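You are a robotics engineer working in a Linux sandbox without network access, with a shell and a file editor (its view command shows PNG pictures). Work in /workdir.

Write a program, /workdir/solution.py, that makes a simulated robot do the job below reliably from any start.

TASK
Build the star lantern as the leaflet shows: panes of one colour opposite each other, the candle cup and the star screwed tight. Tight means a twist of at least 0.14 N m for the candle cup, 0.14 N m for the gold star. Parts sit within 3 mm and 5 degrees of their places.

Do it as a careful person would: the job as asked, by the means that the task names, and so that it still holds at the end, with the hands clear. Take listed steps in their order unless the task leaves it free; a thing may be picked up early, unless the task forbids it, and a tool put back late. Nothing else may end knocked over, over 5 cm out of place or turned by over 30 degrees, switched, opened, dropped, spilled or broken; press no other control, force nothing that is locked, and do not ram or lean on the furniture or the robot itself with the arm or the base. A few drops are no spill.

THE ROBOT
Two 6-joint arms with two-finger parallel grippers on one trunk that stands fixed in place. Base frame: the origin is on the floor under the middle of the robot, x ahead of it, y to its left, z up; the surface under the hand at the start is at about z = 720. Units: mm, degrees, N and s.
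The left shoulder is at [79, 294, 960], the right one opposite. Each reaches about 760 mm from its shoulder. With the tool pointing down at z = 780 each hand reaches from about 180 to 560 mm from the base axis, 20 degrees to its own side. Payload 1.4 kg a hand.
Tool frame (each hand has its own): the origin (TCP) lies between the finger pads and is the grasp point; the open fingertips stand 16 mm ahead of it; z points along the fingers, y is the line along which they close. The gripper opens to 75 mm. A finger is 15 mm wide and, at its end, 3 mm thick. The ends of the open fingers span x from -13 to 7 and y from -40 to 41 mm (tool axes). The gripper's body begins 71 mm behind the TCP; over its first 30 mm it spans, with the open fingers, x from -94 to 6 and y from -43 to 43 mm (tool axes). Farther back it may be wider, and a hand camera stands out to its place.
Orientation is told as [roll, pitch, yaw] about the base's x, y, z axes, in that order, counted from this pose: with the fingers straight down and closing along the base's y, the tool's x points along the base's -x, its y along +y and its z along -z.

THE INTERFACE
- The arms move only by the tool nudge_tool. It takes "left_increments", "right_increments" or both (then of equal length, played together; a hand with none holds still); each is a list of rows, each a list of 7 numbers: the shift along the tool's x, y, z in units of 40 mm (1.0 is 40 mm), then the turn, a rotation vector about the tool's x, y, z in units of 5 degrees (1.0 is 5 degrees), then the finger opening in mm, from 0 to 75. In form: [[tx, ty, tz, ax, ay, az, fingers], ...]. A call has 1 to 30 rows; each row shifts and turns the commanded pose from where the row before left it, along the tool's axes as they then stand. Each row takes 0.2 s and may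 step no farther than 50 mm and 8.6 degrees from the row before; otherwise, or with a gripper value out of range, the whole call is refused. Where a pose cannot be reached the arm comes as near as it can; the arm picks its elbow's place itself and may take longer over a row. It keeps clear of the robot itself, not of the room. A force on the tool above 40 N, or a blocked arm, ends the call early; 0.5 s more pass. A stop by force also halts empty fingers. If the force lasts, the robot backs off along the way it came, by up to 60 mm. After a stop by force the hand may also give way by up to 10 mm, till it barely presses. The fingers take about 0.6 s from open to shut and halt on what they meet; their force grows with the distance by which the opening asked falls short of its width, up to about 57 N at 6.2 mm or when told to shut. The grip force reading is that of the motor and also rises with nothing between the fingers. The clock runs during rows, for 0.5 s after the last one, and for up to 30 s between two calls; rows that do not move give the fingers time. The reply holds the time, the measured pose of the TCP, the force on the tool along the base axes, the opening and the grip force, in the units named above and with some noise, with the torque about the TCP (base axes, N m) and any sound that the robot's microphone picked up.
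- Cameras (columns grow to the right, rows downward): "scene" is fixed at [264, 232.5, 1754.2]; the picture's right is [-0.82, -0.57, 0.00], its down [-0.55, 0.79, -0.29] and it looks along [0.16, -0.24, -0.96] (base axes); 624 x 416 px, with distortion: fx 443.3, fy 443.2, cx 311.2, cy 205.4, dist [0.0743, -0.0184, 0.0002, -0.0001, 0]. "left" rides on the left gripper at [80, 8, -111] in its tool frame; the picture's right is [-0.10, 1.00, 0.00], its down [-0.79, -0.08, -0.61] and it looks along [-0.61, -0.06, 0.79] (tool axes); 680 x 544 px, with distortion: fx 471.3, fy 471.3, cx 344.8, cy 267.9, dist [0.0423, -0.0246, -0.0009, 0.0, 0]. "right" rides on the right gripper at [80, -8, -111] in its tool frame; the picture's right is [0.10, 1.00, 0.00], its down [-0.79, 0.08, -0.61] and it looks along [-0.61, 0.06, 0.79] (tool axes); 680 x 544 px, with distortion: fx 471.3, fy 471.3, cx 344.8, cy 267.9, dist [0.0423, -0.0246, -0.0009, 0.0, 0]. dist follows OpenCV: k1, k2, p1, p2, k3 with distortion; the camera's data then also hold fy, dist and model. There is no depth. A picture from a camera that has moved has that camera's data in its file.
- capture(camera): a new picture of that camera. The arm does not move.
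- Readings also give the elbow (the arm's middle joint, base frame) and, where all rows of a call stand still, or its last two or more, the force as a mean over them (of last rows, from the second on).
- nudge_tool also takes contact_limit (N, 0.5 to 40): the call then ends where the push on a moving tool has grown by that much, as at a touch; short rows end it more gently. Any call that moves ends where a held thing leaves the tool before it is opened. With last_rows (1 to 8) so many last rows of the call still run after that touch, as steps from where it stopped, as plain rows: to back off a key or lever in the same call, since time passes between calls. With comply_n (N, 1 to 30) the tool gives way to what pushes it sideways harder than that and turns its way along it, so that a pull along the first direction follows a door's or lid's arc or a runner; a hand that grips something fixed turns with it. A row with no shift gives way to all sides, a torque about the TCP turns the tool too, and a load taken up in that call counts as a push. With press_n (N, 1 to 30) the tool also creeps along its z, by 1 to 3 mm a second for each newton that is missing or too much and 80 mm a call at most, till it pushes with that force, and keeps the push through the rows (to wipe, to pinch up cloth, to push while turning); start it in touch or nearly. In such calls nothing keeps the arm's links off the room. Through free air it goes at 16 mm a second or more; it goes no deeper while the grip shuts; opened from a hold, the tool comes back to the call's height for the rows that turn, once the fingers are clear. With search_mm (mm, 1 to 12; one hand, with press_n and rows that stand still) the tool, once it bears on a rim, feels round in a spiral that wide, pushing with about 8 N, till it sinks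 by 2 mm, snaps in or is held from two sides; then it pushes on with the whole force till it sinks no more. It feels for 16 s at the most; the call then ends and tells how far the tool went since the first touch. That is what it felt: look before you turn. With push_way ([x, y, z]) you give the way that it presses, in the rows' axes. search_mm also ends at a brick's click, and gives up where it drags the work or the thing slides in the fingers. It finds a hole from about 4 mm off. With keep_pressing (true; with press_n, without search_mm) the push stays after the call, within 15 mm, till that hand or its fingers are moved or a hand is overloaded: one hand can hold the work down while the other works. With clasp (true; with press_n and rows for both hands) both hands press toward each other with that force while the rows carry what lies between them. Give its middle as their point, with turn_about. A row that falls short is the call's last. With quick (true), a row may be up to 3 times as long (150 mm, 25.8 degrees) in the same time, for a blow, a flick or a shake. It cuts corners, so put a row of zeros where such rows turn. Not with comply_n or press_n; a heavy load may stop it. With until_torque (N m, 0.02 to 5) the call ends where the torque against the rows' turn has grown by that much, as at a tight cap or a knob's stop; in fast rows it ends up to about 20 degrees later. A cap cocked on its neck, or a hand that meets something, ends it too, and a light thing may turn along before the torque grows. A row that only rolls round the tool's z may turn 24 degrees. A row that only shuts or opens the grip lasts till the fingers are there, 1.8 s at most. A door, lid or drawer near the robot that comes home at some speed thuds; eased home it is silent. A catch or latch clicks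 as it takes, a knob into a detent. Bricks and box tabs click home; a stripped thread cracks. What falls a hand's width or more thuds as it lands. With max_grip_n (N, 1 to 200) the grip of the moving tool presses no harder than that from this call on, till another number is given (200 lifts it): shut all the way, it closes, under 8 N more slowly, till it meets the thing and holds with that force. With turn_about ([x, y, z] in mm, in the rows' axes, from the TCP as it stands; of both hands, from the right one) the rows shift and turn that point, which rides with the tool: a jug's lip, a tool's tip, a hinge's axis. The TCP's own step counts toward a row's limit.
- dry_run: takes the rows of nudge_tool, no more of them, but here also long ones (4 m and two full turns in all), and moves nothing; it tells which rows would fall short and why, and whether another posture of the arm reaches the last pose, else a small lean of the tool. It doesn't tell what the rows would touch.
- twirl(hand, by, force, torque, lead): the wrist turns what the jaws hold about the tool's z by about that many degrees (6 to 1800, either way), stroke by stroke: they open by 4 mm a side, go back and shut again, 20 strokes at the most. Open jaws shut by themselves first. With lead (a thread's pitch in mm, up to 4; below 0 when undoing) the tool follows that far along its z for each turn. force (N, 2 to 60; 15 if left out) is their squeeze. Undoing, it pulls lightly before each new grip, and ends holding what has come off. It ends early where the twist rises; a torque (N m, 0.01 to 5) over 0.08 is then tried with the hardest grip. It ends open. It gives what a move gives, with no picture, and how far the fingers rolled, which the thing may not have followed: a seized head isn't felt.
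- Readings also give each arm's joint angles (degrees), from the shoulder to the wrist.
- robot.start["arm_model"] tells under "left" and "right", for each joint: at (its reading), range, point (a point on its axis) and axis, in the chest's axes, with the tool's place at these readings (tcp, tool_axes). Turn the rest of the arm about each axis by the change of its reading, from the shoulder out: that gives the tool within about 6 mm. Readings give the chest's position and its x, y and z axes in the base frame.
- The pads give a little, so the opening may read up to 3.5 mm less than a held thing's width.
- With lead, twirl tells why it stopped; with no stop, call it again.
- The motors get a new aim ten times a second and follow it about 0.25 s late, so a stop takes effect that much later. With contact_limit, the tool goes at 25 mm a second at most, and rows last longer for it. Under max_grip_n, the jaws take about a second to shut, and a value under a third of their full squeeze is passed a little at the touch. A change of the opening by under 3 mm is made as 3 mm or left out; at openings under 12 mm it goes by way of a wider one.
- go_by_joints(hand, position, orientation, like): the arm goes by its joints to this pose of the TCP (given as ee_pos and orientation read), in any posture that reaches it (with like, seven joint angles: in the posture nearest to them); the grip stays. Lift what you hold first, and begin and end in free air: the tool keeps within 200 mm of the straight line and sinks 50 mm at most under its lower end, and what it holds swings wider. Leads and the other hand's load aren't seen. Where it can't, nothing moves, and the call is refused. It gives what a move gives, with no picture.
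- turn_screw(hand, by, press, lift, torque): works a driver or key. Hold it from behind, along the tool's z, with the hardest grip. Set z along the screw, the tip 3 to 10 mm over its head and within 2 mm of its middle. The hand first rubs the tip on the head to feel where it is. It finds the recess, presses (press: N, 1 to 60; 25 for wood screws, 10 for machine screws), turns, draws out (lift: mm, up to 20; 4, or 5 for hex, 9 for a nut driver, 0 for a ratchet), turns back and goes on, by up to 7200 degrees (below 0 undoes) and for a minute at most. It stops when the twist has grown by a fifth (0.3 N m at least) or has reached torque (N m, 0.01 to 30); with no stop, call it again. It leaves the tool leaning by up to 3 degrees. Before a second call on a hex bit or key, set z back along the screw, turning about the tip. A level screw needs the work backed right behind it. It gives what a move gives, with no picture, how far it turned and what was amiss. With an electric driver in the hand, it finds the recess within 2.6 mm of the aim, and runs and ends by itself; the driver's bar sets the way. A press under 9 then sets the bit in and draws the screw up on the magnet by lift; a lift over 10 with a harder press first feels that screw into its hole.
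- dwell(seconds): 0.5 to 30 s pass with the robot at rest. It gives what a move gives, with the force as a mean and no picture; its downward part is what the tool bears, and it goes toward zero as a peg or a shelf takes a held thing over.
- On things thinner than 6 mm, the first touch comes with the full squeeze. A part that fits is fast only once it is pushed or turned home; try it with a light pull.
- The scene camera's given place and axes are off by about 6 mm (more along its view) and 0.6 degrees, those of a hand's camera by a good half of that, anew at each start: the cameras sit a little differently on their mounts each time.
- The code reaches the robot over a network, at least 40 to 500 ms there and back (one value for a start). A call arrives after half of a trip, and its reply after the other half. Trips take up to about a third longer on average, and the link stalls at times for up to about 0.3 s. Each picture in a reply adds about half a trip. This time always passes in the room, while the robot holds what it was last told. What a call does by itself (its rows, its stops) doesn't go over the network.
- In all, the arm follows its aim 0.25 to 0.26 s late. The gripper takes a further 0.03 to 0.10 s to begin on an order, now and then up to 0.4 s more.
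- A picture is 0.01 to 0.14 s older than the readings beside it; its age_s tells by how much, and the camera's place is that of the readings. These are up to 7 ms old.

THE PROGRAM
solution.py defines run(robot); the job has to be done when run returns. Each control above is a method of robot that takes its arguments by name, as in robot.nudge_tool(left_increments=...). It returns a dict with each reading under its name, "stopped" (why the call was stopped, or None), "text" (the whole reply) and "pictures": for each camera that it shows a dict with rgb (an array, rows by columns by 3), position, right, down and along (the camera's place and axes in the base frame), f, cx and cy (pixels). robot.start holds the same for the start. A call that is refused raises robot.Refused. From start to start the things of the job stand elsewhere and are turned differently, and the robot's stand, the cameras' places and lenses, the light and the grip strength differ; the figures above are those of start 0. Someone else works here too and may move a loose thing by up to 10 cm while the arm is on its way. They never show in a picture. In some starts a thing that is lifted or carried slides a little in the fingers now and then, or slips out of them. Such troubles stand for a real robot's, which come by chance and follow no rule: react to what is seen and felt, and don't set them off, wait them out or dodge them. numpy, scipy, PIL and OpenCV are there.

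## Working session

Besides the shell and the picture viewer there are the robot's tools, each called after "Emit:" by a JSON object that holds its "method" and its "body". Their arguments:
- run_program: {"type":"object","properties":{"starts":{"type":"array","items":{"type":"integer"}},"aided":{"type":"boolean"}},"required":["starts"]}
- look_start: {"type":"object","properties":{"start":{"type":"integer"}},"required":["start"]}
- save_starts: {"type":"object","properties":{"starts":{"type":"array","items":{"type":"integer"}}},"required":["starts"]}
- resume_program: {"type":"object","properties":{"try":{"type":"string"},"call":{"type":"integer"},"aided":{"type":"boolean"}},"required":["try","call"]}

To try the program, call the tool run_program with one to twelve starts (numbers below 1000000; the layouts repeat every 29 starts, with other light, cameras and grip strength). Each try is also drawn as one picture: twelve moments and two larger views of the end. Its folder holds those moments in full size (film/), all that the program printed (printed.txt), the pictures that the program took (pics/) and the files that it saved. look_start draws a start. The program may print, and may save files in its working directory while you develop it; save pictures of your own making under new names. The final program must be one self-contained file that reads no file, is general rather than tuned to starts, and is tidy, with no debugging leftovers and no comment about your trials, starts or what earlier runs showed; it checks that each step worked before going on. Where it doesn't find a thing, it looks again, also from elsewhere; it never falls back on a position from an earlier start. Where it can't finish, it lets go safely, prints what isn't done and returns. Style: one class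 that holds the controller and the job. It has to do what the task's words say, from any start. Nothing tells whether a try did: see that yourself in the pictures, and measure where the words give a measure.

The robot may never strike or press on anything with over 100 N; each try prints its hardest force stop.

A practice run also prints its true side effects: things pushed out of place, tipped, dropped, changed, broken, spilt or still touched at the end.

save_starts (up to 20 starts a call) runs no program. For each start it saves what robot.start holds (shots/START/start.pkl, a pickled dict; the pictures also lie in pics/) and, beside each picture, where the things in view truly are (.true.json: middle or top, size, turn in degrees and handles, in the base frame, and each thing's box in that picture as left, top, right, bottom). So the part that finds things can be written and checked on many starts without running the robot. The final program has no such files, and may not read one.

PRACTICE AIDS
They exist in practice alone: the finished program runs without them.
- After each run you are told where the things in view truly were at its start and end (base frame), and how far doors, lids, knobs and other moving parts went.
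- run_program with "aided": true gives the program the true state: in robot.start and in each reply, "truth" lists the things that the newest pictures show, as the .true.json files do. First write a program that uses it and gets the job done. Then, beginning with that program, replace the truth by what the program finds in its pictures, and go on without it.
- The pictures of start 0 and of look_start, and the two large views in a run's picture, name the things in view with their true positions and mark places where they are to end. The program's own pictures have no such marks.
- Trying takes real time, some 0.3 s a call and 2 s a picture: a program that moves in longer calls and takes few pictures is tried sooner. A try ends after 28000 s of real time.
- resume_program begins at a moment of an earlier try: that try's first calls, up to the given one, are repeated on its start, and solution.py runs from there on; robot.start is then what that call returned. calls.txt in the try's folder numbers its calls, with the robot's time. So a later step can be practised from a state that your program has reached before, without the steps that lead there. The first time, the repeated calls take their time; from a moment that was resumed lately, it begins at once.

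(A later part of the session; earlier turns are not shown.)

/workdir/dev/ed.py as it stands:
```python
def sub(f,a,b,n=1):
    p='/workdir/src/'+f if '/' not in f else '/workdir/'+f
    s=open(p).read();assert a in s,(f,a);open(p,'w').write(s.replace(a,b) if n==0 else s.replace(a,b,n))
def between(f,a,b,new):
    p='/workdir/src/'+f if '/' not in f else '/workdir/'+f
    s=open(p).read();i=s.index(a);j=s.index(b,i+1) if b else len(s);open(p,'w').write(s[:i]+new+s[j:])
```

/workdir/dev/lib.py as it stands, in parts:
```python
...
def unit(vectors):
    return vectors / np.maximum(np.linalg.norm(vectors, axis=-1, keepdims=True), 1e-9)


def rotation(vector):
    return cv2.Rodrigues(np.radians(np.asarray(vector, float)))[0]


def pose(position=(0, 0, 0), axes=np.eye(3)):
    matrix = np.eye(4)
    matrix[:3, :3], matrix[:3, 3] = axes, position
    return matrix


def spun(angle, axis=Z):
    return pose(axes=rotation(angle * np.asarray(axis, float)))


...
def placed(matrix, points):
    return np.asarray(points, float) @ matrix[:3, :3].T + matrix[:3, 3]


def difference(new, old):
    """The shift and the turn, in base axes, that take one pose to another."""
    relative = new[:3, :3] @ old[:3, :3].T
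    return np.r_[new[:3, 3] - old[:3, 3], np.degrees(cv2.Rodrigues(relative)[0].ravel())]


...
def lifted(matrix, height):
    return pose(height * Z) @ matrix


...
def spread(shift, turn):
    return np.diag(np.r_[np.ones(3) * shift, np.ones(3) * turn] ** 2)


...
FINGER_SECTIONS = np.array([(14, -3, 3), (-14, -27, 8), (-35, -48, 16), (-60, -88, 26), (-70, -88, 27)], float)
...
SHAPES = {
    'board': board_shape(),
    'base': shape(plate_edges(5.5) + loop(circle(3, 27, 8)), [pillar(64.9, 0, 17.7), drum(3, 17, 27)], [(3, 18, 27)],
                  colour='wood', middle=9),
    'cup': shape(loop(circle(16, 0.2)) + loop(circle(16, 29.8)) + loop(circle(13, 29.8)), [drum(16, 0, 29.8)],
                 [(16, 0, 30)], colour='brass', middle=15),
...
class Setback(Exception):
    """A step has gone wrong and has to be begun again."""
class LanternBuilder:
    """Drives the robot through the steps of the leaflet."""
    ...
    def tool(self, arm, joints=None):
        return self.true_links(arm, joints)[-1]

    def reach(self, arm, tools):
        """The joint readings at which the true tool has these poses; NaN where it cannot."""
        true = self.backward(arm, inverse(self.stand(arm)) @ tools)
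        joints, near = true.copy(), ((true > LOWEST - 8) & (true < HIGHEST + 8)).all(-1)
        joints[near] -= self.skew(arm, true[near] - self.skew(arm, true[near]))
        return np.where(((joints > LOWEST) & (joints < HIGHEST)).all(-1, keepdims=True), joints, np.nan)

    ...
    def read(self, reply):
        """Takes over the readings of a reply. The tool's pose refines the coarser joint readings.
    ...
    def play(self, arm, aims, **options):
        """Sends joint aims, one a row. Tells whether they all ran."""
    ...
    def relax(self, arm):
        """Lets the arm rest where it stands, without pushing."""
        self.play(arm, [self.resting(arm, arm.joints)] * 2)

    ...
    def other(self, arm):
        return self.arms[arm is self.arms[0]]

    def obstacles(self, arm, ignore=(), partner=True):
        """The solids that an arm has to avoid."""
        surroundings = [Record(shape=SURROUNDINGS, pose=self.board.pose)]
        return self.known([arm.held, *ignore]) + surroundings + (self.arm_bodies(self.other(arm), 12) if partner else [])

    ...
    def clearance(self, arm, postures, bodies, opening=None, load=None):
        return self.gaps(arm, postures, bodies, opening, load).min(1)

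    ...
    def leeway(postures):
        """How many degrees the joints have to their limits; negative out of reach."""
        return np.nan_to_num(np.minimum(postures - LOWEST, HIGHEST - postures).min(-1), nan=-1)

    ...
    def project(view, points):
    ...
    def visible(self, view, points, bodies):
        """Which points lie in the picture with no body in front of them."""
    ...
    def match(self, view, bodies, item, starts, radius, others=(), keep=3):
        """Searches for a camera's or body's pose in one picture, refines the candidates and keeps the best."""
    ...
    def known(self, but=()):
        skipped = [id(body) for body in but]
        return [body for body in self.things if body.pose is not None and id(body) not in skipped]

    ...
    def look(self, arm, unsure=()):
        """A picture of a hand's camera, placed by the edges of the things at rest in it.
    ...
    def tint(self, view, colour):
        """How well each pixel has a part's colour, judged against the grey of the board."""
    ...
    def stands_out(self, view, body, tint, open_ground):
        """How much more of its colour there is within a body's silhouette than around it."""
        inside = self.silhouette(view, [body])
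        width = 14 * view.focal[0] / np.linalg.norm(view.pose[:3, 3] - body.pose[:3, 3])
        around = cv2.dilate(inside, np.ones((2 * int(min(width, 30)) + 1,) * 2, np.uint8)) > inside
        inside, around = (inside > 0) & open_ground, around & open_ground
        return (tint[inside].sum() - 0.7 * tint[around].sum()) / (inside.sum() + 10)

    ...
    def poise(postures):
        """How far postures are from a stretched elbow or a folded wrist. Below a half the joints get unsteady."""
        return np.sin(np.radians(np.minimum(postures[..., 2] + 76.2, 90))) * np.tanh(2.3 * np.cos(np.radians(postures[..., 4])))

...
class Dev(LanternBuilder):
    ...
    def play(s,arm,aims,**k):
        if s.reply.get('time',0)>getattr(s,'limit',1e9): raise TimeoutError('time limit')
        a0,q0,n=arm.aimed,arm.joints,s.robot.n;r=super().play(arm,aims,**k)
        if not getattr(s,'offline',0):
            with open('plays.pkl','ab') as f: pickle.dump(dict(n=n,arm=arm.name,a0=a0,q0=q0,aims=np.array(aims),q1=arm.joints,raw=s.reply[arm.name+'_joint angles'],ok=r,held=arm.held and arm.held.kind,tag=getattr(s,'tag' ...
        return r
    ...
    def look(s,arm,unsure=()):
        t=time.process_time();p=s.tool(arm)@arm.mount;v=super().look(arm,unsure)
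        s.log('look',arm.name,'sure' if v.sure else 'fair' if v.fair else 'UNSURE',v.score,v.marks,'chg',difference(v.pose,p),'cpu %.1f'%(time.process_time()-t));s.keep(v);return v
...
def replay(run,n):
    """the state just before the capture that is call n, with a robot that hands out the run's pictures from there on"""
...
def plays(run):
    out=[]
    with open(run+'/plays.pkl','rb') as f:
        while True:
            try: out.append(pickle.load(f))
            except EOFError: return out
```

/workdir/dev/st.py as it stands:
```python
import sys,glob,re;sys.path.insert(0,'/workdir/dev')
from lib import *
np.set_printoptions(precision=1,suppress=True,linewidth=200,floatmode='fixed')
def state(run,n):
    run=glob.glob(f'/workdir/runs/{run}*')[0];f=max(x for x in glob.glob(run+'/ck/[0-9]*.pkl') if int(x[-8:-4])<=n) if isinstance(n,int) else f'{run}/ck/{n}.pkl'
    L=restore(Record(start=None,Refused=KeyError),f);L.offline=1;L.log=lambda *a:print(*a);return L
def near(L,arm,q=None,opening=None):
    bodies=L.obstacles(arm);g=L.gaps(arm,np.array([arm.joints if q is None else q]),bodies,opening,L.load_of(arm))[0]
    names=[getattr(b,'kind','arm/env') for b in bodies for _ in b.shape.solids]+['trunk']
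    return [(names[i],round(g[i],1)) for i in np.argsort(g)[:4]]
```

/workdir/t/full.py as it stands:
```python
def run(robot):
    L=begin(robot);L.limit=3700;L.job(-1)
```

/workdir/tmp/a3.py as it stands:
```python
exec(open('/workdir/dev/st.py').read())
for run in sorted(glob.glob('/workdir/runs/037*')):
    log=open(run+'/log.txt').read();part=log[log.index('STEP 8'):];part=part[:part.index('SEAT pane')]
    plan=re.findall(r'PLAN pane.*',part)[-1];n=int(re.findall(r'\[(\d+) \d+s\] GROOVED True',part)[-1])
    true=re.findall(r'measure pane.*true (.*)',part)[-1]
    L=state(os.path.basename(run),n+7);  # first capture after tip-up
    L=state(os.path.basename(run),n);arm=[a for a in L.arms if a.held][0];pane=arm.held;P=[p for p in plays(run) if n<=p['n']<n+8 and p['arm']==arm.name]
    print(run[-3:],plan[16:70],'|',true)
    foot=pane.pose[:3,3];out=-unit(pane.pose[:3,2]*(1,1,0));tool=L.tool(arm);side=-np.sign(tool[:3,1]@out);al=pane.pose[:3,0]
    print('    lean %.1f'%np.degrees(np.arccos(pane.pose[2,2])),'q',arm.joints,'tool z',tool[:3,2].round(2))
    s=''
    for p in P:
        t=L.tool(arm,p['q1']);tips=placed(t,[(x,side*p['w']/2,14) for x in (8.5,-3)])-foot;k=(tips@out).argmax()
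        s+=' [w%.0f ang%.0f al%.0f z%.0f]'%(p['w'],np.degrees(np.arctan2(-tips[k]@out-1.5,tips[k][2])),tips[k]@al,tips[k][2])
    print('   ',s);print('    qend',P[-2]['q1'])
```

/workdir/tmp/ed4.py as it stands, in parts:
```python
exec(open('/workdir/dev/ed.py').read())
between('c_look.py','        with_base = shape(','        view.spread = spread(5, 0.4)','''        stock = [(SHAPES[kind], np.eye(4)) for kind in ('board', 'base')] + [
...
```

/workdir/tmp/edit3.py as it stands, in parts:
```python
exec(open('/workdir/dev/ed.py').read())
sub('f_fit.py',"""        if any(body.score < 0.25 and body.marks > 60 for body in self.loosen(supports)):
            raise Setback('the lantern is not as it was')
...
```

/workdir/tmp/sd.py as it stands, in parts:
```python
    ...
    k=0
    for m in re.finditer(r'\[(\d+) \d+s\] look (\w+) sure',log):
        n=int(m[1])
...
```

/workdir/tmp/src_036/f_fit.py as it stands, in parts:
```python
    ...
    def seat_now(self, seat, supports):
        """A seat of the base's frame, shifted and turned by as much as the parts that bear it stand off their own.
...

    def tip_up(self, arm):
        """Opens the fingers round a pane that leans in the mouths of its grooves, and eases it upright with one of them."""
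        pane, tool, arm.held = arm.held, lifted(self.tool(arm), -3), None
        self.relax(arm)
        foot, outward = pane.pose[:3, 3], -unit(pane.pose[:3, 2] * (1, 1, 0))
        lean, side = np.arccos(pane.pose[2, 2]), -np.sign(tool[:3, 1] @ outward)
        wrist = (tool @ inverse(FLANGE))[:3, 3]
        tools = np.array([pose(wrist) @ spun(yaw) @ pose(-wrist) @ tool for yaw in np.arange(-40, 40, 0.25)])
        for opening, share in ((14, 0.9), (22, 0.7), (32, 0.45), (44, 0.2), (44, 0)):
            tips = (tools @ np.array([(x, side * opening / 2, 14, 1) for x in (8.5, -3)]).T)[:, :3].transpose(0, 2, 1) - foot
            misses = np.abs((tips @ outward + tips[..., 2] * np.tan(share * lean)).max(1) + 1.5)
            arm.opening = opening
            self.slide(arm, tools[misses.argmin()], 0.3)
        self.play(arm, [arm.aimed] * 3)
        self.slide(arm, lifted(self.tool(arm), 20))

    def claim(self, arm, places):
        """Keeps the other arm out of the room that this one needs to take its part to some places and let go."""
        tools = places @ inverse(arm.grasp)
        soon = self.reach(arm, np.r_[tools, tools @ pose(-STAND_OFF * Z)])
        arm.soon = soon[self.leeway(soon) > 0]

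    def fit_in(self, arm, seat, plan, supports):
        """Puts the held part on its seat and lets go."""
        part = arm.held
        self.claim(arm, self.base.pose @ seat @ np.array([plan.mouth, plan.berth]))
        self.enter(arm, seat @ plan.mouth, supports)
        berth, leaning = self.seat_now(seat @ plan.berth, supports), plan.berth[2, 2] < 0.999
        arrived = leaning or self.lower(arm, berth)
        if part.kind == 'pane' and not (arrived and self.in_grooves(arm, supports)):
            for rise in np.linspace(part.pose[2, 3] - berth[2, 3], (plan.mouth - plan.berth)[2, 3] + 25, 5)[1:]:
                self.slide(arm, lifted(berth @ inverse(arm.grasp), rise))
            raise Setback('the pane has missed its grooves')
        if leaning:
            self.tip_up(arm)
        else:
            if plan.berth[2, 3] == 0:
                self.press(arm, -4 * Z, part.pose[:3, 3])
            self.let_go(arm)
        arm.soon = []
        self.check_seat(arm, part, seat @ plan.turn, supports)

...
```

```bash
cd /workdir; python tmp/a3.py; cat t/tip.py
```

```text
100 4.0 grip [  0.   0. 110.] tilt 60 berth h128 lean32 cp | [ 1.9 -0.5  1.4] t0 y89.0
    lean 32.8 q [ 15.0  43.8 -21.8 -68.9  50.5  69.3] tool z [ 0.3  0.9 -0.4]
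     [w2 ang31 al8 z83] [w14 ang30 al0 z74] [w22 ang24 al-10 z71] [w32 ang16 al-24 z69] [w44 ang8 al-41 z67] [w44 ang1 al-54 z68] [w44 ang1 al-54 z68] [w44 ang-0 al-54 z91]
    qend [ 15.1  41.9 -14.1 -89.4  17.6  44.3]
104 4.0 grip [  0.   0. 110.] tilt 60 berth h128 lean28 cp | [ 0.3 -0.3  0.3] t0 y90.0
    lean 28.4 q [ 11.5  39.5 -18.9 -65.8  51.7  76.2] tool z [ 0.2  0.9 -0.5]
     [w2 ang26 al9 z83] [w14 ang26 al3 z74] [w22 ang21 al-4 z71] [w32 ang13 al-15 z69] [w44 ang5 al-26 z67] [w44 ang-0 al-34 z67] [w44 ang-1 al-34 z67] [w44 ang1 al-34 z86]
    qend [ 11.5  37.2  -9.7 -90.0  26.8  50.4]
108 3.92 grip [-15.   0. 110.] tilt 55 berth h128 lean32 c | [-29.5   0.2 117.9] t29 y91.0
    lean 32.8 q [ 14.2  43.5 -23.8 -62.7  47.5  73.0] tool z [ 0.3  0.8 -0.5]
     [w2 ang32 al-8 z81] [w14 ang30 al-19 z74] [w22 ang25 al-32 z71] [w32 ang21 al-50 z59] [w44 ang8 al-62 z68] [w44 ang4 al-65 z83] [w44 ang4 al-65 z83] [w44 ang2 al-65 z112]
    qend [ 14.2  40.7 -16.3 -82.4  14.7  45.9]
109 4.0 grip [  0.   0. 110.] tilt 60 berth h128 lean32 cp | [ 0.6 -1.4 -0.1] t0 y89.0
    lean 32.6 q [ 16.0  43.8 -21.8 -68.8  47.9  66.6] tool z [ 0.3  0.9 -0.4]
     [w2 ang33 al5 z81] [w14 ang31 al-3 z72] [w22 ang25 al-14 z69] [w32 ang17 al-27 z66] [w44 ang6 al-44 z67] [w44 ang-1 al-55 z65] [w44 ang-1 al-55 z66] [w44 ang-1 al-55 z88]
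    qend [ 16.0  42.5 -15.3 -87.6  15.1  42.1]
112 2.89 grip [-15.   0. 118.] tilt 60 berth h128 lean36 c | [-28.3  -0.7 119.8] t26 y91.0
    lean 35.9 q [ 17.7  49.4 -30.7 -75.0  49.7  69.4] tool z [ 0.3  0.9 -0.4]
     [w2 ang35 al-8 z86] [w14 ang32 al-18 z78] [w22 ang26 al-32 z73] [w32 ang15 al-50 z74] [w44 ang6 al-74 z69] [w44 ang10 al-79 z63] [w44 ang10 al-79 z63] [w44 ang7 al-78 z80]
    qend [ 17.7  47.8 -23.4 -91.1  14.1  47.0]
115 3.81 grip [  0.   0. 110.] tilt 45 berth h128 lean28 c | [ -9.4  -0.3 118.2] t10 y90.0
    lean 27.8 q [  7.3  39.8 -25.8 -49.2  43.2  78.4] tool z [ 0.3  0.7 -0.6]
     [w2 ang26 al4 z84] [w14 ang26 al-6 z74] [w22 ang20 al-19 z73] [w32 ang13 al-30 z78] [w44 ang10 al-45 z76] [w44 ang10 al-46 z77] [w44 ang10 al-46 z77] [w44 ang8 al-46 z96]
    qend [  7.3  36.1 -15.8 -70.9  15.0  45.5]
116 3.9 grip [ 15.   0. 110.] tilt 60 berth h128 lean20 cp | [ 0.2 -0.8 -0. ] t0 y89.0
    lean 20.4 q [ 24.4  40.4 -22.7 -68.9  43.9  55.5] tool z [ 0.2  0.9 -0.5]
     [w2 ang19 al18 z93] [w14 ang19 al15 z85] [w22 ang16 al12 z83] [w32 ang9 al6 z83] [w44 ang3 al1 z81] [w44 ang-1 al-3 z81] [w44 ang-1 al-3 z81] [w44 ang-1 al-3 z100]
    qend [ 24.4  39.0 -16.7 -84.1  24.3  37.4]
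119 .0 grip [  0.   0. 110.] tilt 60 berth h128 lean20 cpu | [ 1.1 -0.1  0.5] t0 y-91.0
    lean 19.6 q [-13.1  37.8 -19.2 -58.1 -54.8 -67.5] tool z [ 0.2 -0.9 -0.5]
     [w2 ang18 al4 z91] [w14 ang17 al-1 z84] [w22 ang14 al-4 z82] [w32 ang10 al-9 z80] [w44 ang4 al-14 z80] [w44 ang0 al-18 z79] [w44 ang0 al-18 z79] [w44 ang0 al-18 z100]
    qend [-13.1  34.7  -9.6 -81.5 -36.9 -43.8]
t33 4.0 grip [  0.   0. 110.] tilt 60 berth h128 lean28 cp | [ 0.  -0.4  0.1] t0 y90.0
    lean 29.0 q [  9.9  40.1 -19.7 -64.7  54.8  73.9] tool z [ 0.2  0.9 -0.4]
     [w2 ang27 al9 z85] [w14 ang26 al3 z78] [w22 ang21 al-4 z75] [w32 ang15 al-15 z72] [w44 ang7 al-28 z69] [w44 ang1 al-37 z70] [w44 ang1 al-37 z70] [w44 ang0 al-36 z92]
    qend [  9.9  37.2  -9.6 -90.1  28.8  46.8]
t39 2.72 grip [-15.   0. 118.] tilt 50 berth h128 lean36 c | [-64.3   0.4  65.8] t90 y89.0
    lean 36.8 q [ 10.7  46.5 -30.5 -59.5  43.5  81.0] tool z [ 0.4  0.8 -0.5]
     [w2 ang36 al-8 z84] [w14 ang35 al-23 z75] [w22 ang28 al-43 z73] [w32 ang17 al-71 z77] [w44 ang20 al-72 z75] [w44 ang20 al-72 z75] [w44 ang20 al-72 z75] [w44 ang15 al-71 z99]
    qend [ 10.7  43.8 -22.0 -78.7  11.2  53.5]
t67 3.89 grip [  0.   0. 110.] tilt 45 berth h128 lean16 c | [ 1.3 -1.4  0.4] t0 y90.0
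    lean 16.3 q [ 27.8  36.3 -24.4 -50.7  31.9  53.5] tool z [ 0.2  0.7 -0.7]
     [w2 ang16 al4 z89] [w14 ang14 al1 z83] [w22 ang12 al-4 z82] [w32 ang7 al-2 z87] [w44 ang3 al-8 z86] [w44 ang-1 al-11 z90] [w44 ang-1 al-11 z90] [w44 ang-1 al-11 z109]
    qend [ 27.8  33.9 -18.1 -64.9  11.4  28.4]
t84 3.93 grip [  0.   0. 110.] tilt 50 berth h128 lean28 c | [-0.6  0.   0.4] t0 y89.0
    lean 28.4 q [  7.2  39.6 -24.1 -51.6  46.0  83.1] tool z [ 0.3  0.8 -0.6]
     [w2 ang27 al3 z85] [w14 ang25 al-6 z78] [w22 ang20 al-17 z75] [w32 ang13 al-33 z74] [w44 ang6 al-46 z76] [w44 ang6 al-48 z76] [w44 ang5 al-48 z77] [w44 ang4 al-48 z95]
    qend [  7.2  35.7 -12.9 -76.6  16.8  49.9]
def run(robot):
    L=restore(robot,'/workdir/runs/033_start59/ck/0580.pkl');L.limit=1e9
    arm=L.arms[1];seat=spun(-90)@SEATS['pane']
    posts=[post for post in L.posts if np.linalg.norm((post.seat-seat)[:2,3])<60]
    L.observe(arm,posts,None)
    L.film=1
    LanternBuilder.tip_up(L,arm)
    L.film=0
    L.look(L.arms[0])
```

```bash
cd /workdir; grep -h SOUND runs/037_*/log.txt | sed 's/\[.*s\] //' | sort | uniq -c; for r in 100 108 112 115 39; do echo == $r; awk '/STEP 8/{f=1} f&&/GROOVED True/{g=1} g{print; n++} n>12{exit}' runs/037_start$r/log.txt | cut -c1-200; done; ls runs/037_start100; grep -i -m5 "thud\|sound" runs/037_start100/calls.txt
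```

```text
== 100
[792 1681s] GROOVED True [0.42, 0.65]
[801 1701s] look left fair 0.52 901 chg [ 5.5   2.07  1.49  0.82  0.39 -1.01] cpu 0.4
[802 1701s] look right fair 0.69 96 chg [-1.27  0.98 -0.7   0.26  0.4   0.03] cpu 0.3
[802 1701s]   measure pane 0.79 79 chg [ 0.33 -0.   -0.89  0.11  0.53  0.4 ] vague 6.58 true [ 1.9 -0.5  1.4] t0 y89.0
[802 1701s]   sits True 0.79 79 [(0.72, 213), (0.73, 244)]
[802 1701s] SEAT pane 0.79 [ 0.81 -0.2  -0.9   0.11  0.54  0.27]
[808 1723s] CHECKPOINT step9 808
[808 1723s] STEP 9 the near red pane cpu 168 MB 193
[808 1723s] PLAN pane right 3.49 grip [  0.   0. 102.] tilt 65 berth h128 lean12 cpu 1
[813 1734s] look right sure 0.81 199 chg [ 1.47  0.86  1.83 -0.91 -0.69  0.06] cpu 0.3
[813 1734s]   measure pane 0.78 111 chg [ 0.22  0.03 -0.01  0.01  0.04 -0.13] vague 3.15 true [-0.3 -0.9  0.5] t3 y0.0
[816 1740s]   trim True 0 [ 0.92 -0.09  0.5  -0.24 -0.28 -0.02] -> [ 0.92 -0.09  0.5  -0.24 -0.28 -0.02]
[818 1745s] TOOK pane 2.2 55.3
== 108
[649 1407s] GROOVED True [0.28, 0.85]
[658 1427s] look left sure 0.61 1067 chg [ 0.42 -0.31 -0.01 -0.06 -0.08 -0.01] cpu 0.4
[659 1427s] look right fair 0.56 145 chg [-2.81  0.67  0.01  0.33  0.44 -1.86] cpu 0.4
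[659 1427s]   measure pane 0.66 66 chg [ 0.06  0.   -3.16 -0.13  0.11  2.01] vague 6.84 true [-30.7   0.1 119.6] t29 y91.0
[659 1427s]   sits False 0.66 66 [(0.79, 214), (0.75, 248)]
[662 1436s]   watch right True [-186.81 -209.02  170.74]  cpu 0.4
[663 1436s] look right sure 0.74 745 chg [ 0.93 -0.38 -0.51  0.11  0.11  0.02] cpu 0.4
[663 1436s]   measure pane 0.55 37 chg [-0.29 -0.01 -1.39 -0.11 -0.38  1.68] vague 14.24 true [-29.5   0.2 117.9] t29 y91.0
[663 1436s]   sits True 0.55 37 [(0.77, 190), (0.69, 113)]
[663 1436s] SEAT pane 0.55 [-0.66  0.33 -1.5  -0.11 -0.38  2.21]
[668 1454s] CHECKPOINT step9 668
[668 1454s] STEP 9 the near red pane cpu 131 MB 178
[668 1454s] PLAN pane right 4.0 grip [  0.   0. 110.] tilt 60 berth h128 lean16 cpu 1
== 112
[783 1474s] GROOVED True [0.55, 0.85]
[792 1493s] look left sure 0.68 1020 chg [-0.77 -0.59  0.23 -0.1  -0.1   0.15] cpu 0.4
[793 1493s] look right fair 0.54 235 chg [-3.19 -0.23 -3.58  1.46  1.01 -2.17] cpu 0.5
[793 1493s]   measure pane 0.65 65 chg [-0.4   0.   -3.36 -0.2  -0.34  0.94] vague 8.33 true [-28.2   0.3 120.9] t26 y91.0
[793 1493s]   sits False 0.65 65 [(0.78, 274), (0.77, 262)]
[796 1501s]   watch right True [-221.33 -245.94  204.96]  cpu 0.3
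[797 1501s] look right sure 0.65 712 chg [-0.21  0.73  0.08  0.09  0.18  0.07] cpu 0.4
[797 1501s]   measure pane 0.43 32 chg [-0.41 -0.01 -2.13 -0.14 -0.45  2.2 ] vague 15.55 true [-28.    0.1 119.7] t26 y91.0
[797 1501s]   sits False 0.43 32 [(0.75, 160), (0.68, 102)]
[799 1509s]   watch left True [-279.57  179.46  205.12]  cpu 0.6
[800 1509s] look left sure 0.59 742 chg [ 0.38 -2.27 -0.13  0.01  0.13 -0.36] cpu 0.4
[800 1509s]   measure pane 0.28 36 chg [-0.17  0.01 -1.05  0.17 -0.22 -2.06] vague 21.01 true [-28.4   0.5 118.6] t26 y91.0
[800 1509s]   sits False 0.28 36 [(0.73, 117), (0.79, 159)]
== 115
[689 1375s] GROOVED True [0.72, 0.53]
[698 1394s] look left sure 0.62 1035 chg [ 1.26 -0.17  0.32  0.11  0.03 -0.2 ] cpu 0.4
[699 1394s] look right sure 0.73 212 chg [-1.26  0.41 -1.41 -0.1   0.3  -0.19] cpu 0.3
[699 1394s]   measure pane 0.68 75 chg [ 0.54 -0.01 -8.49  0.27  0.63  0.46] vague 6.92 true [-10.3   0.8 126.9] t10 y90.0
[699 1394s]   sits False 0.68 75 [(0.74, 229), (0.72, 346)]
[702 1402s]   watch right True [-268.1   -91.73  270.36]  cpu 0.3
[703 1402s] look right sure 0.65 590 chg [ 0.54 -0.26  0.36  0.1  -0.11 -0.32] cpu 0.3
[703 1402s]   measure pane 0.07 42 chg [-0.01  0.   -0.02  0.08 -0.01 -1.35] vague 16.86 true [ -8.9   1.  118.4] t10 y90.0
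[703 1402s]   sits False 0.07 42 [(0.62, 134), (0.66, 134)]
[706 1413s]   watch left True [-323.6   205.32  236.02]  cpu 1.0
[707 1413s] look left sure 0.7 753 chg [ 3.59  0.94  0.51 -0.07 -0.22 -0.33] cpu 0.4
[707 1413s]   measure pane 0.18 35 chg [ 0.17  0.11  0.5  -0.02  0.17 -0.52] vague 20.86 true [ -9.6   0.  117.9] t10 y90.0
[707 1413s]   sits False 0.18 35 [(0.7, 116), (0.79, 139)]
== 39
[800 1514s] GROOVED True [0.61, 0.8]
[809 1532s] look left sure 0.67 1036 chg [-0.53  0.16 -0.31 -0.08 -0.26  0.13] cpu 0.4
[810 1532s] look right fair 0.46 236 chg [-0.07 -1.56 -0.99  0.4   0.21 -0.26] cpu 0.3
[810 1532s]   measure pane 0.63 82 chg [-0.17 -0.15  4.53 -0.05 -0.09 -0.8 ] vague 6.42 true [-64.7   1.6  61.1] t90 y89.0
[810 1532s]   sits False 0.63 82 [(0.74, 275), (0.64, 315)]
[813 1540s]   watch right True [-277.82 -180.28  206.47]  cpu 0.2
[814 1540s] look right sure 0.55 641 chg [ 0.56 -1.16  0.86  0.16 -0.02 -0.03] cpu 0.4
[814 1540s]   measure pane 0.44 39 chg [ 0.39 -0.12  1.82  0.07  0.46 -0.  ] vague 15.77 true [-65.7   1.4  63.7] t90 y89.0
[814 1540s]   sits False 0.44 39 [(0.84, 157), (0.27, 119)]
[816 1548s]   watch left True [-325.08  204.99  236.28]  cpu 0.6
[817 1548s] look left sure 0.56 764 chg [ 0.29 -0.72  0.29 -0.05 -0.04 -0.22] cpu 0.4
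[817 1548s]   measure pane 0.43 35 chg [ 0.19 -0.09  1.56  0.04  0.24  0.18] vague 18.47 true [-65.2   1.2  64. ] t90 y89.0
[817 1548s]   sits False 0.43 35 [(0.19, 116), (0.78, 140)]
calls.txt
ck
film
film.png
log.txt
pics
plays.pkl
printed.txt
solution.py
v
```

```bash
cd /workdir; python - <<'E'
exec(open('/workdir/dev/st.py').read())
import collections
for run in sorted(glob.glob('/workdir/runs/037*')):
    c=[(p['n'],p['held'],p['text'][:120]) for p in plays(run) if p['text']]
    print(run[-4:],len(c),c[:8])
E
```

```text
t100 0 []
t104 0 []
t108 0 []
t109 0 []
t112 0 []
t115 0 []
t116 0 []
t119 0 []
rt33 0 []
rt39 0 []
rt67 0 []
rt84 0 []
```

```bash
cd /workdir; cp -r src tmp/src_037; cat > tmp/ed1.py <<'E'
exec(open('/workdir/dev/ed.py').read())
between('f_fit.py','    def tip_up(self, arm):','    def claim(self','''    def tip_up(self, arm):
        """Opens the fingers round a pane that leans in the mouths of its grooves, and eases it upright with a fingertip.

        The tip keeps to the middle of the pane, and the hand turns as far as the arm's reach asks for.
        """
        pane, tool, arm.held = arm.held, self.tool(arm), None
        self.relax(arm)
        inward = unit(pane.pose[:3, 2] * (1, 1, 0))
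        stages, side = ((14, 0.1), (22, 0.3), (32, 0.55), (44, 0.8), (44, 1)), np.sign(tool[:3, 1] @ inward)
        tip, ways = placed(tool, (3, 1.5 * side, 14)), list(itertools.product(range(-45, 46, 3), (-20, -10, 0, 10, 20)))
        travel = pane.pose[:3, 3] + 2 * inward + 78 * Z - tip
        sweeps = np.array([[pose(tip + share * (travel + shift * pane.pose[:3, 0]), rotation(share * yaw * Z) @ tool[:3, :3])
                            @ pose((-3, -side * opening / 2, -14)) for opening, share in stages] for yaw, shift in ways])
        postures = self.reach(arm, sweeps)
        merits = np.nan_to_num(self.poise(postures)).clip(0, 0.65) + self.leeway(postures).clip(-1, 8) / 20
        for (arm.opening, _), goal in zip(stages, sweeps[(merits.min(1) - np.abs(ways).sum(1) / 250).argmax()]):
            self.slide(arm, goal, 0.3)
        self.play(arm, [arm.aimed] * 3)
        self.slide(arm, lifted(self.tool(arm), 20))

    def check_slid(self, arm, pane, mouth):
        """Raises a setback if a pane still stands in the mouths of its grooves, where its foot looks like its top on the seat."""
        view, pane.guess = self.look(self.other(arm), [pane]), mouth
        pane.spread = spread(1.5, 1 + 20 * np.abs(mouth[:3, 0]))
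        self.match(view, [pane], pane, [mouth @ spun(lean, X) for lean in range(-40, 41, 3)], 8, self.known([pane]))
        if pane.score > 0.5 and pane.marks > 60:
            raise Setback('the pane is stuck between the posts')

''')
sub('f_fit.py','''            self.tip_up(arm)
''','''            self.tip_up(arm)
            self.check_slid(arm, part, pose(berth[:3, 3], self.seat_now(seat @ plan.turn, supports)[:3, :3]))
''')
E
python tmp/ed1.py; dev/build.sh t/full.py; cat > tmp/a4.py <<'E'
exec(open('/workdir/dev/st.py').read())
for run in sorted(glob.glob('/workdir/runs/037*')):
  log=open(run+'/log.txt').read()
  for step in (8,9):
    if f'STEP {step} ' not in log: continue
    part=log[log.index(f'STEP {step} '):]
    if 'SEAT pane' not in part: continue
    part=part[:part.index('SEAT pane')]
    if 'GROOVED True' not in part: continue
    plan=re.findall(r'PLAN pane.*',part)[-1];n=int(re.findall(r'\[(\d+) \d+s\] GROOVED True',part)[-1])
    if 'lean0' in plan: continue
    L=state(os.path.basename(run),n);arm=[a for a in L.arms if a.held][0];pane=arm.held
    foot=pane.pose[:3,3].copy();out=-unit(pane.pose[:3,2]*(1,1,0));tool=L.tool(arm);side=-np.sign(tool[:3,1]@out);al=pane.pose[:3,0]
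    rec=[];L.play=lambda *a,**k:True
    def slide(arm,goal,*a):
        q=L.reach(arm,goal);rec.append((q,goal,arm.opening))
        if np.isfinite(q).all(): arm.joints=q
    L.slide=slide;q0=arm.joints
    LanternBuilder.tip_up(L,arm)
    s=''
    for q,t,w in rec[:5]:
        pts=np.array([(x,0,z) for z,far,th in FINGER_SECTIONS for x in (8.5,far)]);pts=np.concatenate([np.linspace(a,b,8) for a,b in zip(pts,pts[2:])])
        def ang(sg):
            p=placed(t,pts+(0,sg*w/2,0))-foot;p=p[(np.abs(p@al)<44)&(np.linalg.norm(p-np.outer(p@al,al),axis=1)<127)]
            return np.degrees(np.arctan2(-p@out-1.5*sg*side,p[:,2])),p
        a,p=ang(side);k=a.argmin();b=ang(-side)[0]
        cl=L.clearance(arm,q[None],L.obstacles(arm,[pane]),w)[0] if np.isfinite(q).all() else np.nan
        s+=' [%.0f/%.0f al%.0f z%.0f c%.0f]'%(a[k],b.max(),p[k]@al,p[k][2],cl)
    print(run[-3:],step,plan[27:70].split('cpu')[0],'yaw %.0f'%difference(rec[4][1],tool)[5],'q',q0,rec[4][0],'\n     ',s)
E
python tmp/a4.py
```

```text
2390 ../solution.py
100 8  0.   0. 110.] tilt 60 berth h128 lean32 cp yaw -21 q [ 15.0  43.8 -21.8 -68.9  50.5  69.3] [ 16.2  50.4 -31.5 -76.9  32.1  52.7] 
       [29/26 al7 z81 c18] [24/20 al5 z80 c26] [16/11 al2 z78 c30] [7/0 al-0 z76 c30] [-1/-4 al-2 z74 c30]
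100 9   0.   0. 102.] tilt 65 berth h128 lean12 c yaw -6 q [ 14.9  40.6 -20.6 -54.4  58.9  60.0] [ 13.1  44.9 -24.8 -59.5  56.1  54.1] 
       [10/6 al8 z85 c27] [8/1 al5 z83 c30] [5/-6 al3 z79 c30] [2/-13 al-0 z76 c30] [-0/-15 al-2 z73 c30]
104 8  0.   0. 110.] tilt 60 berth h128 lean28 cp yaw -12 q [ 11.5  39.5 -18.9 -65.8  51.7  76.2] [ 10.8  47.1 -30.3 -70.9  43.4  64.3] 
       [25/21 al7 z82 c30] [20/14 al5 z80 c30] [13/5 al2 z78 c30] [6/-6 al-1 z76 c28] [-1/-10 al-3 z74 c27]
108 8 -15.   0. 110.] tilt 55 berth h128 lean32 c yaw -27 q [ 14.2  43.5 -23.8 -62.7  47.5  73.0] [ 18.3  50.8 -35.0 -71.5  22.4  50.6] 
       [30/26 al-8 z79 c30] [24/19 al-7 z78 c30] [16/11 al-6 z77 c30] [8/1 al-4 z75 c30] [-0/-2 al-3 z74 c30]
108 9  0.   0. 110.] tilt 60 berth h128 lean16 cp yaw -6 q [ 15.9  36.4 -17.0 -54.2  54.0  63.7] [ 14.4  43.4 -25.5 -56.9  51.0  58.3] 
       [14/10 al3 z88 c27] [11/4 al2 z85 c30] [8/-3 al-0 z81 c30] [3/-12 al-2 z77 c30] [-0/-14 al-3 z73 c30]
109 8  0.   0. 110.] tilt 60 berth h128 lean32 cp yaw -21 q [ 16.0  43.8 -21.8 -68.8  47.9  66.6] [ 17.0  50.8 -32.6 -75.4  29.5  50.4] 
       [30/26 al4 z80 c19] [25/18 al2 z79 c15] [17/9 al-0 z77 c11] [7/-2 al-3 z75 c11] [-1/-7 al-5 z74 c15]
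109 9   0.   0. 102.] tilt 65 berth h128 lean12 c yaw -6 q [ 16.0  40.3 -20.6 -54.5  56.3  58.2] [ 14.3  44.4 -25.0 -59.2  53.4  52.4] 
       [9/6 al-42 z107 c25] [8/1 al-44 z104 c27] [5/-6 al1 z79 c28] [2/-13 al-2 z76 c29] [-0/-15 al-4 z73 c30]
112 8 -15.   0. 118.] tilt 60 berth h128 lean36 c yaw -36 q [ 17.7  49.4 -30.7 -75.0  49.7  69.4] [ 21.6  56.6 -41.3 -82.8  14.3  47.1] 
       [33/29 al-9 z84 c30] [27/22 al-13 z82 c30] [19/10 al-17 z79 c30] [9/-0 al-20 z76 c30] [-0/-5 al-24 z74 c30]
115 8   0.   0. 110.] tilt 45 berth h128 lean28 c yaw -24 q [  7.3  39.8 -25.8 -49.2  43.2  78.4] [  9.5  45.4 -32.9 -60.2  25.7  55.1] 
       [25/21 al11 z90 c30] [20/16 al10 z88 c30] [14/9 al8 z86 c30] [6/0 al7 z84 c30] [0/-2 al5 z82 c30]
116 8 15.   0. 110.] tilt 60 berth h128 lean20 cp yaw -9 q [ 24.4  40.4 -22.7 -68.9  43.9  55.5] [ 21.2  46.3 -29.5 -71.6  39.5  50.2] 
       [18/14 al-38 z120 c21] [15/7 al12 z86 c25] [10/-0 al6 z82 c30] [4/-10 al0 z77 c30] [-1/-12 al-4 z74 c30]
119 8 0.   0. 110.] tilt 60 berth h128 lean20  yaw 9 q [-13.1  37.8 -19.2 -58.1 -54.8 -67.5] [-12.3  44.1 -26.0 -65.3 -49.3 -57.6] 
       [17/13 al3 z89 c22] [14/8 al2 z86 c26] [9/-0 al0 z81 c30] [4/-9 al-1 z77 c30] [-0/-12 al-2 z74 c30]
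t33 8  0.   0. 110.] tilt 60 berth h128 lean28 cp yaw -12 q [  9.9  40.1 -19.7 -64.7  54.8  73.9] [  9.3  48.2 -31.5 -70.2  46.5  61.8] 
       [25/22 al8 z84 c30] [20/15 al6 z81 c30] [14/6 al3 z79 c30] [6/-4 al-0 z76 c30] [-1/-9 al-3 z74 c30]
t33 9  0.   0. 110.] tilt 60 berth h128 lean12 cp yaw -3 q [ 10.9  32.8 -14.3 -49.7  56.1  69.0] [  9.1  39.9 -22.2 -50.4  55.5  67.4] 
       [9/5 al-43 z119 c30] [8/0 al4 z87 c30] [5/-6 al1 z82 c30] [2/-14 al-1 z77 c30] [-0/-15 al-3 z73 c30]
t39 8 -15.   0. 118.] tilt 50 berth h128 lean36 c yaw -36 q [ 10.7  46.5 -30.5 -59.5  43.5  81.0] [ 16.1  57.4 -48.2 -66.4   9.9  52.8] 
       [34/30 al-1 z89 c30] [28/24 al-2 z87 c30] [19/15 al-3 z85 c30] [9/2 al-4 z83 c30] [0/-5 al-5 z82 c30]
t67 8   0.   0. 110.] tilt 45 berth h128 lean16 c yaw -9 q [ 27.8  36.3 -24.4 -50.7  31.9  53.5] [ 25.7  42.9 -33.0 -51.9  27.6  47.0] 
       [15/10 al4 z87 c30] [12/5 al2 z84 c30] [8/-2 al-1 z80 c30] [4/-9 al-3 z77 c30] [-0/-12 al-5 z74 c30]
t84 8   0.   0. 110.] tilt 50 berth h128 lean28 c yaw -18 q [  7.2  39.6 -24.1 -51.6  46.0  83.1] [  8.3  46.4 -33.4 -60.9  33.2  64.6] 
       [25/21 al2 z83 c30] [21/15 al1 z81 c30] [14/8 al-1 z79 c30] [6/-2 al-3 z76 c30] [-0/-6 al-4 z74 c30]
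t84 9  15.   0. 102.] tilt 55 berth h128 lean12 c yaw -3 q [  8.0  35.0 -18.4 -40.6  52.9  78.4] [  5.1  42.5 -29.5 -37.2  52.8  78.3] 
       [10/6 al15 z83 c19] [8/0 al11 z81 c20] [5/-6 al6 z78 c22] [2/-14 al1 z76 c24] [-0/-15 al-3 z74 c26]
```

```bash
cd /workdir; cat > tmp/ed2.py <<'E'
exec(open('/workdir/dev/ed.py').read())
sub('f_fit.py','((14, 0.1), (22, 0.3), (32, 0.55), (44, 0.8), (44, 1))','((14, 0.1), (24, 0.3), (36, 0.55), (48, 0.8), (50, 1))')
sub('f_fit.py','self.check_slid(arm, part, pose(berth[:3, 3], self.seat_now(seat @ plan.turn, supports)[:3, :3]))','self.check_slid(arm, part, berth)')
E
python tmp/ed2.py; dev/build.sh t/full.py; cat > tmp/a5.py <<'E'
exec(open('/workdir/dev/st.py').read())
for run in sorted(glob.glob('/workdir/runs/037*')):
  log=open(run+'/log.txt').read()
  for step in (8,9):
    if f'STEP {step} ' not in log: continue
    part=log[log.index(f'STEP {step} '):]
    if 'SEAT pane' not in part: continue
    part=part[:part.index('SEAT pane')]
    if 'GROOVED True' not in part: continue
    plan=re.findall(r'PLAN pane.*',part)[-1];n=int(re.findall(r'\[(\d+) \d+s\] GROOVED True',part)[-1])
    if 'lean0' in plan: continue
    L0=state(os.path.basename(run),n);side=[k for k,a in enumerate(L0.arms) if a.held][0];idx=[k for k,b in enumerate(L0.things) if b is L0.arms[side].held][0]
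    berth=L0.things[idx].pose
    tail=part[part.rindex('GROOVED True'):];m=int(re.findall(r'\[(\d+) \d+s\] look '+['right','left'][side],tail)[0]);true=re.findall(r'measure pane.*true (.*)',tail)[0]
    L=replay(run,m);L.log=lambda *a:0;pane=L.things[idx];pane.shape=SHAPES['pane'];pane.pose=berth
    try: L.check_slid(L.arms[side],pane,berth);r='ok'
    except Setback: r='STUCK'
    print(run[-3:],step,r,'%.2f'%pane.score,pane.marks,'lean %.0f'%np.degrees(np.arccos(pane.pose[2,2])),difference(pane.pose,berth)[:3],true)
E
python tmp/a5.py
```

```text
2390 ../solution.py
100 8 ok 0.37 166 lean 73 [ 0.2 -1.0  1.5] [ 1.9 -0.5  1.4] t0 y89.0
100 9 ok 0.37 130 lean 19 [-1.8  2.9 -3.4] [0.5 1.5 0.5] t0 y90.0
104 8 ok 0.40 135 lean 34 [2.2 2.5 3.0] [ 0.3 -0.3  0.3] t0 y90.0
108 8 STUCK 0.67 143 lean 28 [-1.1 -1.7 -0.3] [-30.7   0.1 119.6] t29 y91.0
108 9 ok 0.35 187 lean 18 [ 0.3 -1.9  3.0] [-0.1  1.4  0.7] t0 y89.0
109 8 ok 0.49 152 lean 12 [ 1.8 -0.8  0.5] [ 0.6 -1.4 -0.1] t0 y89.0
109 9 STUCK 0.55 130 lean 12 [2.2 3.4 3.1] [ 1.  -1.3 -0.1] t0 y89.0
112 8 STUCK 0.76 147 lean 25 [-0.9 -1.9 -0.4] [-28.2   0.3 120.9] t26 y91.0
115 8 STUCK 0.81 151 lean 8 [ 0.8 -1.0 -5.4] [-10.3   0.8 126.9] t10 y90.0
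116 8 ok 0.49 174 lean 61 [ 1.5 -0.2  2.5] [ 0.2 -0.8 -0. ] t0 y89.0
119 8 STUCK 0.51 186 lean 22 [0.6 5.3 4.6] [ 1.1 -0.1  0.5] t0 y-91.0
t33 8 ok 0.33 183 lean 2 [-0.3 -1.4  2.1] [ 0.  -0.4  0.1] t0 y90.0
t33 9 ok 0.27 176 lean 46 [2.8 2.0 7.4] [-0.5  0.2  0.1] t0 y90.0
t39 8 ok 0.38 136 lean 63 [0.4 0.1 5.5] [-64.7   1.6  61.1] t90 y89.0
t67 8 ok 0.40 177 lean 20 [2.3 3.6 3.0] [ 1.3 -1.4  0.4] t0 y90.0
t84 8 ok 0.30 148 lean 66 [0.8 1.0 2.6] [-0.6  0.   0.4] t0 y89.0
t84 9 ok 0.40 150 lean 14 [ 1.5 -0.3  4.3] [-0.9  0.5  0.1] t0 y89.0
```

```bash
cd /workdir; cat >> tmp/a5.py <<'E'
    L=replay(run,m);L.log=lambda *a:0;p2=L.things[idx];p2.shape=SHAPES['pane'];v=L.look(L.arms[1-side],[p2]);p2.pose=pane.pose
    t=L.tint(v,p2.colour);pts=placed(p2.pose,np.mgrid[-40:41:5,-1.5:1.6:3,10:125:5].reshape(3,-1).T);px=L.project(v,pts[L.visible(v,pts,L.known())]).round().astype(int)
    print('      stands',round(L.stands_out(v,p2,t,np.ones(t.shape,bool)),2),'mean',round(t[px[:,1],px[:,0]].mean(),2),len(px))
E
python tmp/a5.py
```

```text
100 8 ok 0.37 166 lean 73 [ 0.2 -1.0  1.5] [ 1.9 -0.5  1.4] t0 y89.0
      stands 0.17 mean 0.4 373
100 9 ok 0.37 130 lean 19 [-1.8  2.9 -3.4] [0.5 1.5 0.5] t0 y90.0
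      stands 0.19 mean 0.3 333
104 8 ok 0.40 135 lean 34 [2.2 2.5 3.0] [ 0.3 -0.3  0.3] t0 y90.0
      stands -0.07 mean 0.12 340
108 8 STUCK 0.67 143 lean 28 [-1.1 -1.7 -0.3] [-30.7   0.1 119.6] t29 y91.0
      stands 0.79 mean 0.99 315
108 9 ok 0.35 187 lean 18 [ 0.3 -1.9  3.0] [-0.1  1.4  0.7] t0 y89.0
      stands 0.03 mean 0.09 300
109 8 ok 0.49 152 lean 12 [ 1.8 -0.8  0.5] [ 0.6 -1.4 -0.1] t0 y89.0
      stands -0.08 mean 0.01 381
109 9 STUCK 0.55 130 lean 12 [2.2 3.4 3.1] [ 1.  -1.3 -0.1] t0 y89.0
      stands 0.08 mean 0.23 326
112 8 STUCK 0.76 147 lean 25 [-0.9 -1.9 -0.4] [-28.2   0.3 120.9] t26 y91.0
      stands 0.8 mean 0.99 307
115 8 STUCK 0.81 151 lean 8 [ 0.8 -1.0 -5.4] [-10.3   0.8 126.9] t10 y90.0
      stands 0.8 mean 1.0 324
116 8 ok 0.49 174 lean 61 [ 1.5 -0.2  2.5] [ 0.2 -0.8 -0. ] t0 y89.0
      stands -0.51 mean 0.63 459
119 8 STUCK 0.51 186 lean 22 [0.6 5.3 4.6] [ 1.1 -0.1  0.5] t0 y-91.0
      stands -0.07 mean 0.01 312
t33 8 ok 0.33 183 lean 2 [-0.3 -1.4  2.1] [ 0.  -0.4  0.1] t0 y90.0
      stands -0.05 mean 0.0 313
t33 9 ok 0.27 176 lean 46 [2.8 2.0 7.4] [-0.5  0.2  0.1] t0 y90.0
      stands 0.09 mean 0.29 372
t39 8 ok 0.38 136 lean 63 [0.4 0.1 5.5] [-64.7   1.6  61.1] t90 y89.0
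      stands -0.0 mean 0.01 383
t67 8 ok 0.40 177 lean 20 [2.3 3.6 3.0] [ 1.3 -1.4  0.4] t0 y90.0
      stands -0.06 mean 0.01 329
t84 8 ok 0.30 148 lean 66 [0.8 1.0 2.6] [-0.6  0.   0.4] t0 y89.0
      stands -0.04 mean 0.15 388
t84 9 ok 0.40 150 lean 14 [ 1.5 -0.3  4.3] [-0.9  0.5  0.1] t0 y89.0
      stands 0.04 mean 0.12 279
```

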